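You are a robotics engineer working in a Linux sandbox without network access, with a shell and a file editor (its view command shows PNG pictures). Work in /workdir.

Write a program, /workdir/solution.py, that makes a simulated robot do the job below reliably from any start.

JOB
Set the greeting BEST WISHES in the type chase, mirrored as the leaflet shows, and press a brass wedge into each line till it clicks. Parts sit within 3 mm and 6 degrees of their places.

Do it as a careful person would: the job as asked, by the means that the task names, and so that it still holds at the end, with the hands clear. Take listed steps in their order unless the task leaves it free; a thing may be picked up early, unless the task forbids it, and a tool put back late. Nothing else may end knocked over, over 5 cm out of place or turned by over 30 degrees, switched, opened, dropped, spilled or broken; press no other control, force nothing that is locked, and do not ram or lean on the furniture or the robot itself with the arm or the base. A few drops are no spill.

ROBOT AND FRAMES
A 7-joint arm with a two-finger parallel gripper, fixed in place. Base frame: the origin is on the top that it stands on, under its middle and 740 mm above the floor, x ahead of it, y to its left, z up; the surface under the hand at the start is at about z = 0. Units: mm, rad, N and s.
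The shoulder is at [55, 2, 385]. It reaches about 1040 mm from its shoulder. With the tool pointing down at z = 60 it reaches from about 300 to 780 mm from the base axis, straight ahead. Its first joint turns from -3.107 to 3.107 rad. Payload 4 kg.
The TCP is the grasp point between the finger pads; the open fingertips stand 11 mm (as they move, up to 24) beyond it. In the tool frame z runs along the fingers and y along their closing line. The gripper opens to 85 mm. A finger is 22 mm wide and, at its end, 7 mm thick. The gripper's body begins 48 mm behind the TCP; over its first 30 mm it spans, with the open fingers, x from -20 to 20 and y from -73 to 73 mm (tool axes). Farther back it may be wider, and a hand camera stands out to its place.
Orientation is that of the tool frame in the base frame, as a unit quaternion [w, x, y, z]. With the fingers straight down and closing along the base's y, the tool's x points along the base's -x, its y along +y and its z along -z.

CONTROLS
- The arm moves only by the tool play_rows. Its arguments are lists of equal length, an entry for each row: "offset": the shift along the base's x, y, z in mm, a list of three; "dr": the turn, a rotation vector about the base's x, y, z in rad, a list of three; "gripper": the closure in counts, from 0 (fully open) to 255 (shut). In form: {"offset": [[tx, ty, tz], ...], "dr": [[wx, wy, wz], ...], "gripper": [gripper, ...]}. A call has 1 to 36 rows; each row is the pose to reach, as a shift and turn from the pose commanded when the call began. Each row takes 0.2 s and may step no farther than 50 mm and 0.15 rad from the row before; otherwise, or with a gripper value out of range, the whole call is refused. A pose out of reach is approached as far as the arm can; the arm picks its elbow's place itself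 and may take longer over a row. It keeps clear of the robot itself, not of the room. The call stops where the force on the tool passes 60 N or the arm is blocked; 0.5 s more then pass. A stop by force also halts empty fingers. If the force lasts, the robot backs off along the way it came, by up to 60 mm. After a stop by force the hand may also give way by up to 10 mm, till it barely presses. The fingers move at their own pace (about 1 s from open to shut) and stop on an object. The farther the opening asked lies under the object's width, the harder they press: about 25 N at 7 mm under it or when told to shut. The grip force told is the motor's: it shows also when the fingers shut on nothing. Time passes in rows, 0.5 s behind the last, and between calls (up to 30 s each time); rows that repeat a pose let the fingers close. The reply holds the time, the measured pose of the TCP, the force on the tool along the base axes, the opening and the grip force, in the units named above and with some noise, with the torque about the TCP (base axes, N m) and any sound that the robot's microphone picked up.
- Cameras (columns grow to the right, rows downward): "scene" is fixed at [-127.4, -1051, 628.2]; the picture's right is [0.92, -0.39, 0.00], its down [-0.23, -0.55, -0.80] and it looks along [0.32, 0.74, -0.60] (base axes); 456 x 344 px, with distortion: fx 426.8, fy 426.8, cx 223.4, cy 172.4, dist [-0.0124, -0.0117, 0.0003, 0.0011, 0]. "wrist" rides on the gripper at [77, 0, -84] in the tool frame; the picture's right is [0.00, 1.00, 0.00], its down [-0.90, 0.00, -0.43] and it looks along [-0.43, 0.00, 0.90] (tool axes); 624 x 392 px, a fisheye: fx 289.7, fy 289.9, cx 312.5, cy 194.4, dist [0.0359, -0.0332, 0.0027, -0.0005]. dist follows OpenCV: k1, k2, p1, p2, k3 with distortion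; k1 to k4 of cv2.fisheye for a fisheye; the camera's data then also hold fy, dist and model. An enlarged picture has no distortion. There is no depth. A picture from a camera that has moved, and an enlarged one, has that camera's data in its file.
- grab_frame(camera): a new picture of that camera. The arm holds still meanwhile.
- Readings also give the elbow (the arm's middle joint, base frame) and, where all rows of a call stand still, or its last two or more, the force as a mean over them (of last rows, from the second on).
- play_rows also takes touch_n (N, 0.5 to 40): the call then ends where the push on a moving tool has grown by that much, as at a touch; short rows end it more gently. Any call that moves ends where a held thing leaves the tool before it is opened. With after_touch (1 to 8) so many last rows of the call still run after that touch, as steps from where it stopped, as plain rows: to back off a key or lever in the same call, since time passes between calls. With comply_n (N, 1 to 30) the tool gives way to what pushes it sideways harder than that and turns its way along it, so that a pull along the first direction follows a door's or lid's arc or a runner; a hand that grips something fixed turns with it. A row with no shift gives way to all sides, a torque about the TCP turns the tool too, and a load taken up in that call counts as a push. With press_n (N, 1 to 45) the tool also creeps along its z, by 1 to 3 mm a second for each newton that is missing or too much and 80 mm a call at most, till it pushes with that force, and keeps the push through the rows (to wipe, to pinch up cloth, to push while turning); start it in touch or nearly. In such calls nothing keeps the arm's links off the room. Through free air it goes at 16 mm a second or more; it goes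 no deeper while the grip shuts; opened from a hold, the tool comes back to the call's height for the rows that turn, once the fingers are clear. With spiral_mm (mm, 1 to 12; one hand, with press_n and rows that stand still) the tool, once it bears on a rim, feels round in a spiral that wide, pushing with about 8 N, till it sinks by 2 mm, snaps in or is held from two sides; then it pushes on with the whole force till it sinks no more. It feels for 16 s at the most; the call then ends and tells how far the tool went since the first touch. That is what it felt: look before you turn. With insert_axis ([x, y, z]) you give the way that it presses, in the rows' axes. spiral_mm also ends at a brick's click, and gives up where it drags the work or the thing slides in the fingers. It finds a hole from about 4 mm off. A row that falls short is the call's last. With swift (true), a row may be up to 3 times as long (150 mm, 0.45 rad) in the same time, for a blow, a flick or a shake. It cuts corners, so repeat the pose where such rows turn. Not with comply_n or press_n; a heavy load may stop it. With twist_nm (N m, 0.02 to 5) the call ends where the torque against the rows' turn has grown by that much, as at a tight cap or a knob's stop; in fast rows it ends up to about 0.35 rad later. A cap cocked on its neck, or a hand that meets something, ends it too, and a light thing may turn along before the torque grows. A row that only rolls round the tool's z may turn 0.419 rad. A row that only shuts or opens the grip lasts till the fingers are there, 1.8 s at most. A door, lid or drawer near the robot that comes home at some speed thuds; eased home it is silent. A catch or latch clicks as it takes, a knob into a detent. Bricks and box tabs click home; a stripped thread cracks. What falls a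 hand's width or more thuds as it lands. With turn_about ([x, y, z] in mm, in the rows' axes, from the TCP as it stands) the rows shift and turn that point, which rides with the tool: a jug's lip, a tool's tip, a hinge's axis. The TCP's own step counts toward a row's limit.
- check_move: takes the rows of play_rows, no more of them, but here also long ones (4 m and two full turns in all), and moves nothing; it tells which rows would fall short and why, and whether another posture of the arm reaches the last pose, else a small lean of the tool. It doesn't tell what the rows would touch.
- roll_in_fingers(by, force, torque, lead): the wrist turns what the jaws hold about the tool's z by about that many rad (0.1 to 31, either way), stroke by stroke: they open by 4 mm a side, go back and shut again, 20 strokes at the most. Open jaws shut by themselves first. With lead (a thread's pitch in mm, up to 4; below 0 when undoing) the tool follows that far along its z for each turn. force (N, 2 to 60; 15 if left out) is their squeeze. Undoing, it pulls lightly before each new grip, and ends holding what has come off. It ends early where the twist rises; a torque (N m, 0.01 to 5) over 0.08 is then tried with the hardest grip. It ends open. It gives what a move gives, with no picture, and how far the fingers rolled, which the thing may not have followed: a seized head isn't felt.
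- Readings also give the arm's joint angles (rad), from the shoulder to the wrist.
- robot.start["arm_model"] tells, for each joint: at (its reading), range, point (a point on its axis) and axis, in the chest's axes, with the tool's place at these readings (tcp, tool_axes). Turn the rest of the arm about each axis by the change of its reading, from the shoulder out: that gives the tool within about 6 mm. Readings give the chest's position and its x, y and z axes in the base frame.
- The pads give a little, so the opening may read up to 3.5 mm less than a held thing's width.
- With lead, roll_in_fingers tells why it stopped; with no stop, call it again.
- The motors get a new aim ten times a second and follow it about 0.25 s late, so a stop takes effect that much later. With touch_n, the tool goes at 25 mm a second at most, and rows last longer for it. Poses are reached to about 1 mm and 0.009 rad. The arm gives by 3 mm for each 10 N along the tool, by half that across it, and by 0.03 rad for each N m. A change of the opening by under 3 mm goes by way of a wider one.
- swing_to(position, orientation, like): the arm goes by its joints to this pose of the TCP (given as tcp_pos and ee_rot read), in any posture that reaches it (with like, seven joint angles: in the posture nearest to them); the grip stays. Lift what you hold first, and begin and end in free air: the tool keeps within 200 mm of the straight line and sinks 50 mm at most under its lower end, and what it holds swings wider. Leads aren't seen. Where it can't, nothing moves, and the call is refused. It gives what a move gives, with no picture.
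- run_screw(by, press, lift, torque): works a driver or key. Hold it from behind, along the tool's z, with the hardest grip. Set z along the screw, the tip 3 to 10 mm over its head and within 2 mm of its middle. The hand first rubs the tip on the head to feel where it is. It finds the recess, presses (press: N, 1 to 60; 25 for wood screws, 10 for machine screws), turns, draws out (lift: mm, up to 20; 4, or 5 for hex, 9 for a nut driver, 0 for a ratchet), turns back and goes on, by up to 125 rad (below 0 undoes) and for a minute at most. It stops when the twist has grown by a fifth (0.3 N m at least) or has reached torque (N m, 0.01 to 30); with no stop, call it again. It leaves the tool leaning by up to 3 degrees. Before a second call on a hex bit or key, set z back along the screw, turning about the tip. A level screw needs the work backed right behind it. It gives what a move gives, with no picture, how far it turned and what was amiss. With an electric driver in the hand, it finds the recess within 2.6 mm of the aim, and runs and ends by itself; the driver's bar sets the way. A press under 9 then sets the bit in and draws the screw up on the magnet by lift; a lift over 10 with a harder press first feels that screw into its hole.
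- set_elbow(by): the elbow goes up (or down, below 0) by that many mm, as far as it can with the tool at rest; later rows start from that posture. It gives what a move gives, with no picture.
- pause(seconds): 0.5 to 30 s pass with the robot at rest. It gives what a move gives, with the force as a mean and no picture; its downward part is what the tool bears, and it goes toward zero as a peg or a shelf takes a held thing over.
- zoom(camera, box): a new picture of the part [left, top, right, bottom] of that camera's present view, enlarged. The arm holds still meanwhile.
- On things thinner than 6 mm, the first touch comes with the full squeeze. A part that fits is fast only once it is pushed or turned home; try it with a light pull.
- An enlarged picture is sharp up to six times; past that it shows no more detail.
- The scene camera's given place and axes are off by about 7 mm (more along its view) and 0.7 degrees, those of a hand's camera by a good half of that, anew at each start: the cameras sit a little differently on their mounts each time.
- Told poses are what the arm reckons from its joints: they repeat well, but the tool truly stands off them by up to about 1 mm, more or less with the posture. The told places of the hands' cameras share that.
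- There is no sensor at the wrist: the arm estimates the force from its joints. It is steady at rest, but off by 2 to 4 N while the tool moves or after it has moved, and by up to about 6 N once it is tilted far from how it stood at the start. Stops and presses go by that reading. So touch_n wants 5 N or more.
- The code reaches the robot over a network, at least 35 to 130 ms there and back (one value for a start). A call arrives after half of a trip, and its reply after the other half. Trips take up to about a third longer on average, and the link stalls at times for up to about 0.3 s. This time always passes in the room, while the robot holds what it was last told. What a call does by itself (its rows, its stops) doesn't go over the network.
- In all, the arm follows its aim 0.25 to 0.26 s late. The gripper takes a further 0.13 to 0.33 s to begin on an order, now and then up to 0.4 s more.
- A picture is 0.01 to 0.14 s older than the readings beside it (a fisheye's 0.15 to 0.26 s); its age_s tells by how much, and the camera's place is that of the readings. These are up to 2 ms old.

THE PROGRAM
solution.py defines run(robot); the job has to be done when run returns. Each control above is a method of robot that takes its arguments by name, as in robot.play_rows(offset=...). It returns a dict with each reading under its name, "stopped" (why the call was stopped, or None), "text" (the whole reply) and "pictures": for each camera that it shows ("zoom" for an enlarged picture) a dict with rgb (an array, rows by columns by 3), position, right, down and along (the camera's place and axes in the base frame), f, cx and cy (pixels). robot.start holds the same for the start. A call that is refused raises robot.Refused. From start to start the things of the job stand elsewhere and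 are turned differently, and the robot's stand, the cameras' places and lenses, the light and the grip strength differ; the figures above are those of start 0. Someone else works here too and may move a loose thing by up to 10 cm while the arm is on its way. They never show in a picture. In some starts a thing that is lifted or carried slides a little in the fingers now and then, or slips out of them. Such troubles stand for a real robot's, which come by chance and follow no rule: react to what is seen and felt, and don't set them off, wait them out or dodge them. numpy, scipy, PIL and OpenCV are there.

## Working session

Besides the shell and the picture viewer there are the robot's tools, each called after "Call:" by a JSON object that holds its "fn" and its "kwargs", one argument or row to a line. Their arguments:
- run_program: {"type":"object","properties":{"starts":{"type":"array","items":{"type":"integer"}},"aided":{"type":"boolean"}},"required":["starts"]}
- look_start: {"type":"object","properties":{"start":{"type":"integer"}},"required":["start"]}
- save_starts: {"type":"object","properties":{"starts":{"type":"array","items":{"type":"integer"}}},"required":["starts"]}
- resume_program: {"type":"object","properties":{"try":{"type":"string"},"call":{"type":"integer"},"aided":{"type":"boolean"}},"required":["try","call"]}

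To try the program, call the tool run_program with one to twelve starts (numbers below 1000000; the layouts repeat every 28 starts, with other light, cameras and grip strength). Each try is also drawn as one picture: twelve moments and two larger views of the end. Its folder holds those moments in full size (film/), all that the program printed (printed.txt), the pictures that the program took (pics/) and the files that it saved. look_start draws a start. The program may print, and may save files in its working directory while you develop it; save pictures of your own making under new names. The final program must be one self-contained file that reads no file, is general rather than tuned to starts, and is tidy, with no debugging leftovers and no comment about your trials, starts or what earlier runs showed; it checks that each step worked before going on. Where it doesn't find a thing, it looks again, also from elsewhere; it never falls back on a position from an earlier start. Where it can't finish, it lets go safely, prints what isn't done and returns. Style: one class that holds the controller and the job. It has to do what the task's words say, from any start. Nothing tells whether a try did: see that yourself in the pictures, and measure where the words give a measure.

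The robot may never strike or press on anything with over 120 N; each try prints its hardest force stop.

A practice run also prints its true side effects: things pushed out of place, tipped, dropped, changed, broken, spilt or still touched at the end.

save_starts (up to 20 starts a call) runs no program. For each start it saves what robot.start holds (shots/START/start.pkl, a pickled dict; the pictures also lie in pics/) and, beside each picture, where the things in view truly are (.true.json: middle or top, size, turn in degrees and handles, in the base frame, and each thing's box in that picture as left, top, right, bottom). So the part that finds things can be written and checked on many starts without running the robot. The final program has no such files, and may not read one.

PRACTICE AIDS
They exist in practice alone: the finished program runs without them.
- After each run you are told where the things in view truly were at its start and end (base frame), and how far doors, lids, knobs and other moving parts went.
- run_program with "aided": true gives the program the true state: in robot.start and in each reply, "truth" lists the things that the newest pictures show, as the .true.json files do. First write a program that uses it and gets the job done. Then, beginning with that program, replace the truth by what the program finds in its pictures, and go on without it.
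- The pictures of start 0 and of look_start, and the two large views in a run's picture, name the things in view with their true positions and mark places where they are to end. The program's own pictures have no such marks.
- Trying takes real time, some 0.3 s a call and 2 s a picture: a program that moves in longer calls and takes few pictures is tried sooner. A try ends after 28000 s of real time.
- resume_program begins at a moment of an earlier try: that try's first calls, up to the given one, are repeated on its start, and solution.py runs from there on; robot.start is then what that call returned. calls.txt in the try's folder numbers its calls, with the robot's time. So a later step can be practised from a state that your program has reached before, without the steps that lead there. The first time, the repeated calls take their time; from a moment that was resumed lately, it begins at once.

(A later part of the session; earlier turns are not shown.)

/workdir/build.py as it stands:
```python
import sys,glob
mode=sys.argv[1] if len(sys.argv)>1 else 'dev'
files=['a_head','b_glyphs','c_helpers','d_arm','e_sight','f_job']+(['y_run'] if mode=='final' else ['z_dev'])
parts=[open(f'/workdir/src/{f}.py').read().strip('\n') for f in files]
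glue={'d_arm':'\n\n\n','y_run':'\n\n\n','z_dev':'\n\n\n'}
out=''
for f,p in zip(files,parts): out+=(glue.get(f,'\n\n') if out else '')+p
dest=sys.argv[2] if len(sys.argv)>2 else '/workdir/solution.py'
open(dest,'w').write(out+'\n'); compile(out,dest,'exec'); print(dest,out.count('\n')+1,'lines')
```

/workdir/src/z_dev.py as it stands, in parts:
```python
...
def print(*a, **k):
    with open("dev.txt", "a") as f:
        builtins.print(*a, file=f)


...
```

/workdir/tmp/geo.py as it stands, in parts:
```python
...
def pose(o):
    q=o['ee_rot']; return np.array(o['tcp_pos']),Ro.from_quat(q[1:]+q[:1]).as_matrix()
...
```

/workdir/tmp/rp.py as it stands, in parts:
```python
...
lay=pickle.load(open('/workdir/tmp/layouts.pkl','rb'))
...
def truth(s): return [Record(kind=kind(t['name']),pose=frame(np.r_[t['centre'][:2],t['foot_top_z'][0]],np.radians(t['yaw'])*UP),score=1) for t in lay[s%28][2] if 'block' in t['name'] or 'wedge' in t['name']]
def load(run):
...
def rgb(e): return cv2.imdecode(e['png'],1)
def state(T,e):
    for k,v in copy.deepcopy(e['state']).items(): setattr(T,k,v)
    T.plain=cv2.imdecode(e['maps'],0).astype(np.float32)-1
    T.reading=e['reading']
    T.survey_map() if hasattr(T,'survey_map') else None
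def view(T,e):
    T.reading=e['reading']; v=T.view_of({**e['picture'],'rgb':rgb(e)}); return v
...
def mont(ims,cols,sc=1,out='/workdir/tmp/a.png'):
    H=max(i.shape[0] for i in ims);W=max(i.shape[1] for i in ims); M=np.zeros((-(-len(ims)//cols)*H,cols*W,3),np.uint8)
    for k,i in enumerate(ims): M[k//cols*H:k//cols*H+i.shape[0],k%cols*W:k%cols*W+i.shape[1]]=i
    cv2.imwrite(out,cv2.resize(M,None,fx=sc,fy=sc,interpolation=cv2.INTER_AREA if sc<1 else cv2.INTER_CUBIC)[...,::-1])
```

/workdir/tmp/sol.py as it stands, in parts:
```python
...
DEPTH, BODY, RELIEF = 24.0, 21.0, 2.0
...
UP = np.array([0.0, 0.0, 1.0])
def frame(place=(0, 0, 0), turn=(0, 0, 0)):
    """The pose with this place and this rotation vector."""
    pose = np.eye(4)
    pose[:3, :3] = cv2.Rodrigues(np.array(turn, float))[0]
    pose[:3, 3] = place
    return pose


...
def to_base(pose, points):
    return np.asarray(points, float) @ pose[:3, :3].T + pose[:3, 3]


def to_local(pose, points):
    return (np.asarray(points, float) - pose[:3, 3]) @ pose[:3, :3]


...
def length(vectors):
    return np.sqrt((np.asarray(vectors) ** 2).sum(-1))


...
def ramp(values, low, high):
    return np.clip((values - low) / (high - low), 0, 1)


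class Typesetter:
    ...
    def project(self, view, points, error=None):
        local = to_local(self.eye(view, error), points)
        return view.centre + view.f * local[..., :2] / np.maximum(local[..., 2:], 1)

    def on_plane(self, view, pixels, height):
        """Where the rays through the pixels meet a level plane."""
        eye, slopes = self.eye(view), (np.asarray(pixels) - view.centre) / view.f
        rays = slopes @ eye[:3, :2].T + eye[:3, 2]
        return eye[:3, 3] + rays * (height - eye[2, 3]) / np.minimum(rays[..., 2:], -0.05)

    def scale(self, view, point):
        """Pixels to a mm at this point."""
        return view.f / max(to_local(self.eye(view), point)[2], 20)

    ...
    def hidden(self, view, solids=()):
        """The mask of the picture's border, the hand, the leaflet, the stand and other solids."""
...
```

```bash
cd /workdir && cat tmp/rp.py tmp/t4.py tmp/t5.py; ls runs runs/009_start3; cat runs/009_start3/dev.txt | cut -c1-150 | head -40
```

```text
"""offline replay helpers"""
import sys,pickle,time,copy,glob,json,numpy as np,cv2
sys.path.insert(0,'/workdir/tmp')
from sol import *
from sol import _p as P_,_r as R_
from builtins import print
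lay=pickle.load(open('/workdir/tmp/layouts.pkl','rb'))
def kind(n): return 'wedge' if 'wedge' in n else 'flower' if 'flower' in n else n.split()[1].upper()
def truth(s): return [Record(kind=kind(t['name']),pose=frame(np.r_[t['centre'][:2],t['foot_top_z'][0]],np.radians(t['yaw'])*UP),score=1) for t in lay[s%28][2] if 'block' in t['name'] or 'wedge' in t['name']]
def load(run):
    d='/workdir/runs/'+run; L=[]
    with open(d+'/views.pkl','rb') as f:
        while True:
            try: L.append(pickle.load(f))
            except EOFError: break
    class R:
        Refused=KeyError
        start=pickle.load(open(d+'/start.pkl','rb'))
    return Typesetter(R),L
def rgb(e): return cv2.imdecode(e['png'],1)
def state(T,e):
    for k,v in copy.deepcopy(e['state']).items(): setattr(T,k,v)
    T.plain=cv2.imdecode(e['maps'],0).astype(np.float32)-1
    T.reading=e['reading']
    T.survey_map() if hasattr(T,'survey_map') else None
def view(T,e):
    T.reading=e['reading']; v=T.view_of({**e['picture'],'rgb':rgb(e)}); return v
def draw(T,v,parts,im,where='loose',col=(0,255,255)):
    im=im.copy()
    for p in parts:
        c=T.project(v,middle(p))
        if not (0<c[0]<624 and 0<c[1]<624): continue
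        cv2.putText(im,f"{p.kind} {getattr(p,'score',0):.2f}",(int(c[0])+14,int(c[1])-14),0,.4,(255,0,0),1)
        if not p.kind: continue
        e=T.part_edges(p.kind,to_local(p.pose,T.eye(v)[:3,3]),where)
        if T.scale(v,middle(p))>2.5:
            for u in T.project(v,to_base(p.pose,e[:,:3])): cv2.circle(im,tuple(np.round(u*4).astype(int)),3,col,-1,cv2.LINE_AA,2)
    return im
def mont(ims,cols,sc=1,out='/workdir/tmp/a.png'):
    H=max(i.shape[0] for i in ims);W=max(i.shape[1] for i in ims); M=np.zeros((-(-len(ims)//cols)*H,cols*W,3),np.uint8)
    for k,i in enumerate(ims): M[k//cols*H:k//cols*H+i.shape[0],k%cols*W:k%cols*W+i.shape[1]]=i
    cv2.imwrite(out,cv2.resize(M,None,fx=sc,fy=sc,interpolation=cv2.INTER_AREA if sc<1 else cv2.INTER_CUBIC)[...,::-1])
from rp import *
T,L=load(sys.argv[1]); state(T,L[-1]); ims=[]
for e in L[1:7]+L[11:12]:
    v=view(T,e); im=rgb(e); h=T.hidden(v); im[h]=im[h]*0.7+(60,0,0); ims.append(draw(T,v,T.parts,im)); print(round(v.f),R_(v.told[:3,3],0),R_(v.told[:3,2],2))
ims.append(np.dstack([((T.plain+1)*120).astype(np.uint8)]*3))
mont(ims,4,.7)
from rp import *
ims=[]
for s in (3,7,9,11):
    T,L=load(f'009_start{s}'); state(T,L[-1]); rows=[]
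    for k,e in enumerate(L[1:7]):
        v=view(T,e); h=T.hidden(v); sc=v.f/420
        sm=cv2.GaussianBlur(v.tones,(0,0),3.0*sc)
        red=sm@np.float32(RED); warm=sm@np.float32(WARM); lum=sm[...,1]
        for p in truth(s):
            u=T.project(v,to_base(p.pose,(0,0,16))).round().astype(int)
            if u.min()>15 and u.max()<609 and not h[u[1],u[0]]:
                w=np.s_[u[1]-5:u[1]+6,u[0]-5:u[0]+6]; rows.append((p.pose[2,3],red[w].max(),warm[w].max()))
        if k in(1,4): ims+= [rgb(e),np.dstack([ramp(red,-.2,.2),ramp(warm,0,.4),ramp(warm,0,.4)*0]).__mul__(255).astype(np.uint8)]
    rows=np.array(rows)
    for z in (0,4):
        r=rows[rows[:,0]==z]; print(s,z,len(r),'red',R_(np.sort(r[:,1])[:4],2),'warm',R_(np.sort(r[:,2])[:4],2))
    v=view(T,L[2]); t=v.tones.reshape(-1,3); br=t[t[:,1]>np.percentile(t[:,1],90)]; print('  tray',R_(np.percentile(br@RED,[10,50,90]),2),R_(np.percentile(br@WARM,[10,50,90]),2))
mont([ims[i] for i in (0,1,4,5,8,9,14,15)],4,.6)
runs:
002_start1
004_start1
005_start1
006_start24
007_start23
008_start23
009_start11
009_start3
009_start7
009_start9

runs/009_start3:
calls.txt
film
film.png
pics
printed.txt
solution.py
start.pkl
views.pklcat: runs/009_start3/dev.txt: No such file or directory
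```

```bash
cd /workdir && cat tmp/feas.py; cat tmp/g2.py | head -80; cat tmp/mkglyph.py
```

```text
import sys,pickle,time,numpy as np,cv2
sys.path.insert(0,'/workdir/tmp')
from sol import *
from sol import _p,_r
lay=pickle.load(open('/workdir/tmp/layouts.pkl','rb'))
def kind(n): return 'wedge' if 'wedge' in n else 'flower' if 'flower' in n else n.split()[1].upper()
for s in range(28):
    class R:
        Refused=KeyError
        start=pickle.load(open(f'/workdir/shots/{s}/start.pkl','rb'))
    T=Typesetter(R); o,yaw,th=lay[s]; T.leaflet=frame(o,yaw*UP); T.leaflet_margin=6
    T.ground[:]=0
    for t in th:
        if 'chase' in t['name']: T.chase=frame(np.r_[t['centre'][:2],0],np.radians(t['yaw'])*UP)
        elif 'block' in t['name'] or 'wedge' in t['name']: T.parts.append(Record(kind=kind(t['name']),pose=frame(np.r_[t['centre'][:2],t['foot_top_z'][0]],np.radians(t['yaw'])*UP),score=1))
    out=[]; t0=time.time()
    for p in T.parts:
        slot=([q for q in T.slots if q.kind==p.kind]+[None])[0]
        if slot is None: out.append(("spare",p.kind)); continue
        h=T.choose_hold(p,slot)
        if h is None: out.append((p.kind,'NONE',_r(p.pose[:2,3],0),_r(to_local(T.leaflet,p.pose[:3,3]),0)))
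        elif h.cost>2.5: out.append((p.kind,round(h.cost,1),_r(np.degrees(tool_state(h.pose)[4]),0),round(h.opening-h.width),round(length(p.pose[:2,3]-(60,0)))))
    bad=[]
    for slot in T.slots:
        for yaw in (0,np.pi):
            grip=np.linalg.inv(tool_poses([0,0,35,yaw,0,0])[0]); P=T.over_slot(slot,grip)
            if not np.isfinite(T.posture(P)[1]).all() or T.clearance(P,30).min()<=0: bad.append((slot.number,round(yaw)))
    print(s,len(T.parts),'chase r',round(length(T.chase[:2,3]-(60,0))),str(out).replace('np.float64',''),'bad',len(bad),round(time.time()-t0,1))
from ba import *
import json
out=pickle.load(open('glyphs.pkl','rb'))
# A from the tray picture is added later
res={}; ims=[]
for k in 'swbriehtf':
    im=min(out[k],key=lambda t:t[0])[1].astype(np.float32)
    ch=im[...,1] if k=='f' else im[...,0]-0.6*im[...,2]
    ch=cv2.GaussianBlur(ch,(0,0),0.7)
    w={'s':16,'w':29,'b':19,'r':21.5,'i':12,'e':17.5,'f':20,'h':22.5,'t':20.5}[k]
    inner=np.zeros(ch.shape,bool); inner[130-108:130+108,160-int(w*5-7):160+int(w*5-7)]=1
    lo,hi=np.percentile(ch[inner],[15,85]); thr=lo+0.36*(hi-lo)
    if k=='f': thr=lo+0.25*(hi-lo); ch2=np.log(im[...,1]/im[...,0]); ch=cv2.GaussianBlur(ch2,(0,0),0.7); lo,hi=np.percentile(ch[inner],[15,85]); thr=(lo+hi)/2
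    big=cv2.resize(np.where(inner,ch,hi),None,fx=4,fy=4,interpolation=cv2.INTER_LINEAR)
    cs,_=cv2.findContours((big<thr).astype(np.uint8),cv2.RETR_CCOMP,cv2.CHAIN_APPROX_NONE)
    polys=[]
    vis=im.astype(np.uint8).copy()
    for c in cs:
        if abs(cv2.contourArea(c))<1500: continue
        a=cv2.approxPolyDP(c,5.5,True)[:,0].astype(float); cv2.polylines(vis,[(a*4).astype(np.int32)],True,(255,255,0),1,cv2.LINE_AA,4)
        P=np.stack([(a[:,0]+.5)/40-16,13-(a[:,1]+.5)/40],1); polys.append(P)
    allp=np.vstack(polys); print(k,[len(p) for p in polys],allp.min(0).round(2),allp.max(0).round(2))
    res[k]=polys; ims.append(vis)
pickle.dump(res,open('polys.pkl','wb'))
ims.append(ims[0]*0)
top=np.vstack([np.hstack(ims[:5]),np.hstack(ims[5:])])
p=json.load(open('/workdir/runs/004_start1/pics/001_zoom.json')); p={k:np.array(v) for k,v in p.items()}; p['rgb']=cv2.imread('/workdir/runs/004_start1/pics/001_zoom.png')[...,::-1].copy()
U=np.array([[66,142],[223,407],[489,223]])/1.2-0.1
def cor(y):
    eu=np.array([np.cos(y[2]),np.sin(y[2]),0]); ev=np.array([-np.sin(y[2]),np.cos(y[2]),0]); up=ev*np.sin(y[3])+[0,0,np.cos(y[3])]; o=np.array([y[0],y[1],0])
    return np.array([o-210*eu+up*265/np.cos(y[3]),o-210*eu,o+210*eu]),o,eu,up
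r=least_squares(lambda y:(proj(p,cor(y)[0])-U).ravel(),[640,0,np.radians(-136),0.5]); print(r.x[:2],np.degrees(r.x[2:]),r.fun.round(1))
_,o,eu,up=cor(r.x); im=rect(p,o,eu,-up,(-230,230),(-320,20),1.6,20)
# stand
st=[]
for s in (0,11):
    d=pickle.load(open(f'/workdir/shots/{s}/start.pkl','rb')); q=d['pictures']['scene']; v=cv2.resize(q['rgb'],None,fx=2.5,fy=2.5,interpolation=cv2.INTER_CUBIC)
    for z,col in ((60,(255,0,0)),(90,(255,255,0))):
        c=proj(q,[[-150,-100,z],[120,-100,z],[120,100,z],[-150,100,z]]); cv2.polylines(v,[(c*2.5).astype(np.int32)],True,col,1)
    st.append(v[:544,:432])
cv2.imwrite('a.png',np.vstack([top,np.hstack([im]+st)])[...,::-1])
import pickle,numpy as np,textwrap,os
res=pickle.load(open('/workdir/tmp/polys.pkl','rb'))
if os.path.exists('/workdir/tmp/polyA.pkl'): res['a']=pickle.load(open('/workdir/tmp/polyA.pkl','rb'))
out=['# Outlines of the raised faces as seen from above: x,y in tenths of a mm, "|" before a hole.','OUTLINES = {']
for k in 'fbestwihra':
    if k not in res: continue
    allp=np.vstack(res[k]); c=(allp.min(0)+allp.max(0))/2
    s=' | '.join(' '.join('%d,%d'%tuple(np.round((v-c)*10)) for v in p) for p in res[k])
    name={'f':'flower'}.get(k,k.upper()); head=f'    "{name}": '
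    lines=textwrap.wrap(s,100-len(head)-4,break_on_hyphens=False)
    for i,l in enumerate(lines):
        out.append((head if i==0 else ' '*len(head))+'"'+l+('",' if i==len(lines)-1 else ' "'))
out.append('}')
open('/workdir/src/b_glyphs.py','w').write('\n'.join(out)+'\n')
```

```bash
cd /workdir && python3 build.py dev tmp/sol.py && cd tmp && python3 t4.py 009_start7
```

```text
tmp/sol.py 1727 lines
468 [388.0, -176.0, 435.0] [0.23, 0.06, -0.97]
468 [388.0, -521.0, 432.0] [0.2, 0.12, -0.97]
468 [376.0, -758.0, 415.0] [-0.0, 0.01, -1.0]
468 [36.0, -770.0, 419.0] [-0.0, 0.01, -1.0]
468 [52.0, -520.0, 421.0] [-0.06, 0.22, -0.97]
466 [88.0, -269.0, 416.0] [-0.11, 0.42, -0.9]
462 [396.0, -475.0, 572.0] [-0.01, -0.0, -1.0]
```

View /workdir/tmp/a.png

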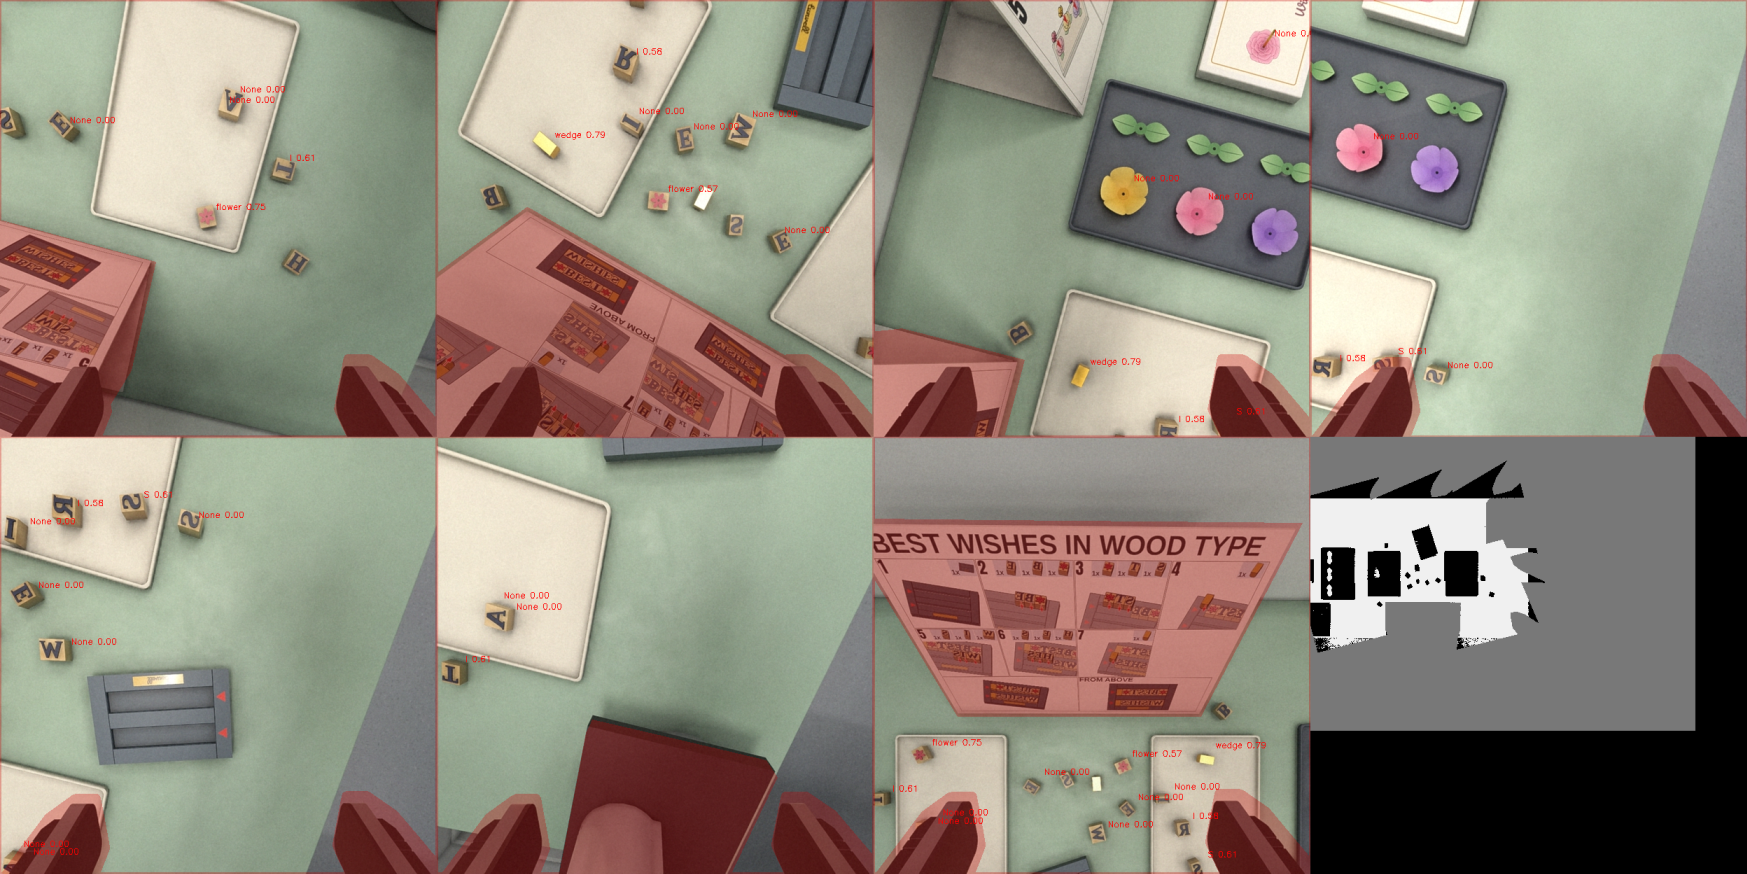

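```bash
cd /workdir/tmp && cat > t6.py <<'EOF'
from rp import *
ims=[]
def odd(T,v):
    sc=T.scale(v,T.on_plane(v,v.centre,BODY/2))
    levels=np.clip(v.tones*45,0,255).astype(np.uint8)
    around=cv2.medianBlur(levels,2*int(32*sc)+1)/np.float32(45)
    d=v.tones-around
    light=d.mean(2,keepdims=True)
    s=length((d-light)*3+light*0.58)
    return s,sc,around
for s in (3,7,9,11):
    T,L=load(f'009_start{s}'); state(T,L[-1]); rows=[]
    for k,e in enumerate(L[1:7]):
        v=view(T,e); h=T.hidden(v); S,sc,ar=odd(T,v)
        if k in(1,4): ims+= [rgb(e),np.dstack([ramp(S,0,.5)]*3).__mul__(255).astype(np.uint8)]
mont([ims[i] for i in (0,1,4,5,8,9,14,15)],4,.6)
EOF
python3 t6.py
```

```text
(no output)
```

View /workdir/tmp/a.png

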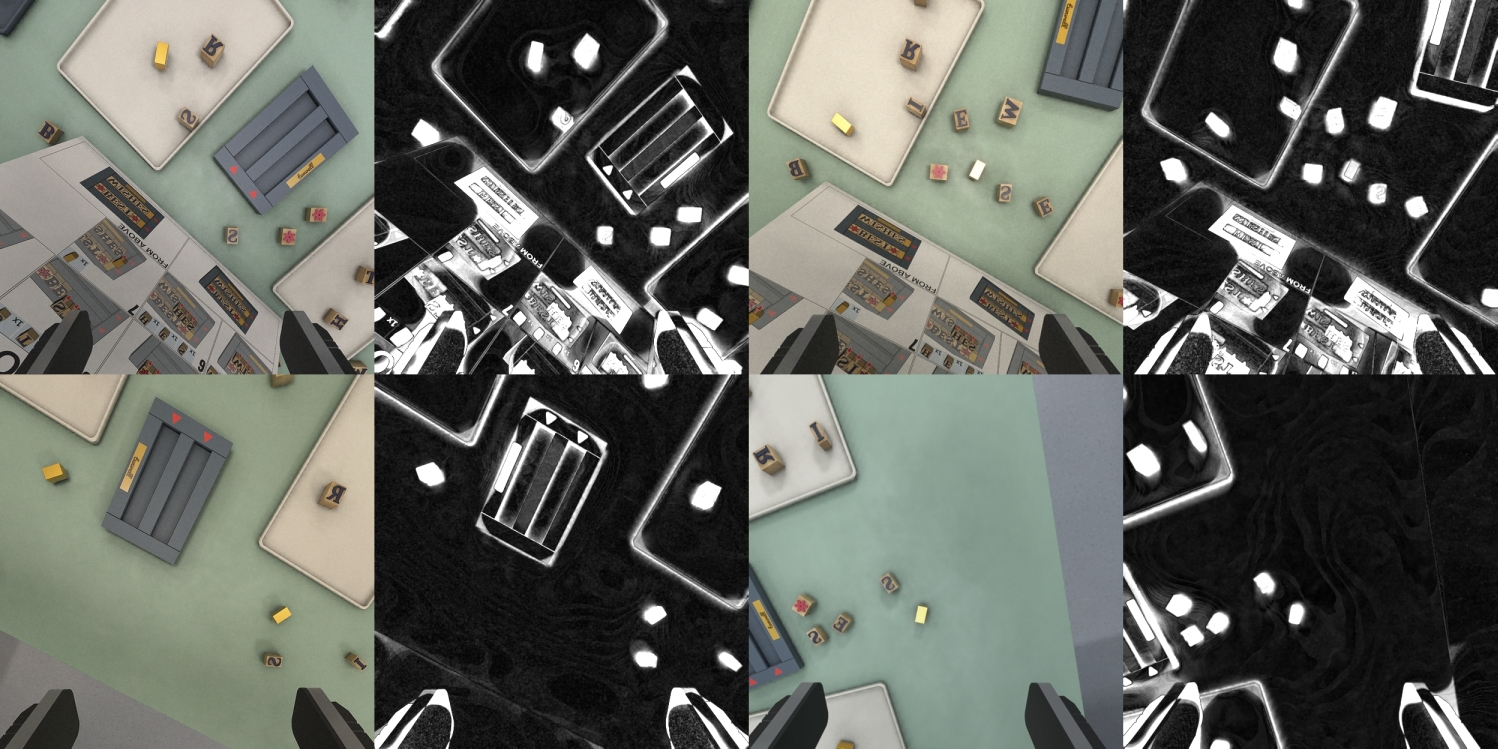

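```bash
cd /workdir/tmp && cat > t7.py <<'EOF'
from rp import *
C=[];Pp=[];names=set()
for s in range(28):
    o,yaw,th=lay[s]; F=frame(o,yaw*UP)
    for t in th:
        names.add(t['name'])
        if 'chase' in t['name']: C.append(to_local(F,np.r_[t['centre'][:2],0]))
    Pp+=[to_local(F,p.pose[:3,3]) for p in truth(s)]
print(R_(np.array(C)[:,:2],0)); Pp=np.array(Pp); print(Pp.min(0),Pp.max(0)); print(names)
print(R_(Pp[Pp[:,1]>-30][:,:2],0))
ims=[]
for s in (3,7,9,11):
    T,L=load(f'009_start{s}'); state(T,L[-1]); print(s,P_(T.leaflet),R_(lay[s][0]),np.degrees(lay[s][1]).round(1))
    e=L[11]; v=view(T,e); im=rgb(e)
    for y,c in ((185,(255,0,0)),(205,(0,0,255)),(225,(255,255,0))):
        for x in range(-500,501,25):
            u=T.project(v,to_base(T.leaflet,(x,y,0))); cv2.circle(im,tuple(u.round().astype(int)),1,c,-1)
    ims.append(im)
    for e in (L[1],L[3],L[4],L[6]):
        v=view(T,e); im=rgb(e); n=0
        for y,c in ((185,(255,0,0)),(205,(0,0,255)),(225,(255,255,0))):
            for x in range(-700,701,25):
                u=T.project(v,to_base(T.leaflet,(x,y,0))); cv2.circle(im,tuple(u.round().astype(int)),2,c,-1); n+=u.min()>0 and u.max()<624
        if n>20: ims.append(im)
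mont(ims[:8],4,.7)
EOF
python3 t7.py
```

```text
[[48.0, -369.0], [-49.0, -247.0], [155.0, -209.0], [-6.0, -197.0], [61.0, -358.0], [-22.0, -232.0], [43.0, -167.0], [-29.0, -340.0], [14.0, -202.0], [-36.0, -290.0], [12.0, -194.0], [18.0, -93.0], [-17.0, -229.0], [17.0, -159.0], [58.0, -177.0], [9.0, -210.0], [-16.0, -206.0], [-55.0, -284.0], [27.0, -215.0], [51.0, -260.0], [21.0, -154.0], [35.0, -192.0], [23.0, -218.0], [-10.0, -195.0], [43.0, -197.0], [16.0, -217.0], [-2.0, -216.0], [58.0, -229.0]]
[-404.         -498.52076726    0.        ] [490.02009659 124.93283964   4.        ]
{'greeting leaflet', 'letter e block', 'large yellow petal layer', 'cream type tray', 'flower block', 'letter r block', 'type chase', 'letter a block', 'letter h block', 'letter s block', 'letter b block', 'brass wedge', 'letter w block', 'letter i block', 'letter t block'}
[[-247.0, -27.0], [-302.0, 30.0], [342.0, 106.0], [248.0, 10.0], [-240.0, 51.0], [372.0, 68.0], [-239.0, 20.0], [-383.0, -2.0], [-288.0, 18.0], [-289.0, 40.0], [232.0, 10.0], [282.0, 22.0], [-307.0, 38.0], [-309.0, 82.0], [239.0, 78.0], [-234.0, -1.0], [276.0, -26.0], [-266.0, 10.0], [258.0, 125.0], [11.0, -28.0], [-315.0, 110.0], [318.0, 1.0], [-323.0, -24.0], [276.0, 74.0], [-278.0, 6.0], [-318.0, 3.0], [287.0, -2.0], [-384.0, -18.0], [-43.0, -28.0], [-261.0, 78.0], [335.0, -18.0], [252.0, 115.0], [-305.0, 5.0], [315.0, 62.0], [-213.0, 6.0], [329.0, -22.0], [-283.0, 6.0], [-241.0, 49.0], [284.0, 59.0], [-303.0, 25.0], [271.0, -21.0], [295.0, 7.0], [-232.0, 17.0], [-295.0, 56.0], [271.0, 12.0], [-256.0, 51.0], [343.0, 42.0], [274.0, 53.0]]
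3 [486.3, -484.6, 0.0] yaw -87.6 tilt 0.0 [501.8, -479.4, 0.0] 273.0
7 [445.6, -458.7, 0.0] yaw -90.5 tilt 0.0 [440.0, -475.0, 0.0] 270.0
9 [593.6, 92.1, -0.0] yaw -41.3 tilt 0.0 [610.2, 79.9, 0.0] 315.0
11 [337.6, -448.9, -0.0] yaw -93.2 tilt 0.0 [320.8, -452.4, 0.0] 267.0
```

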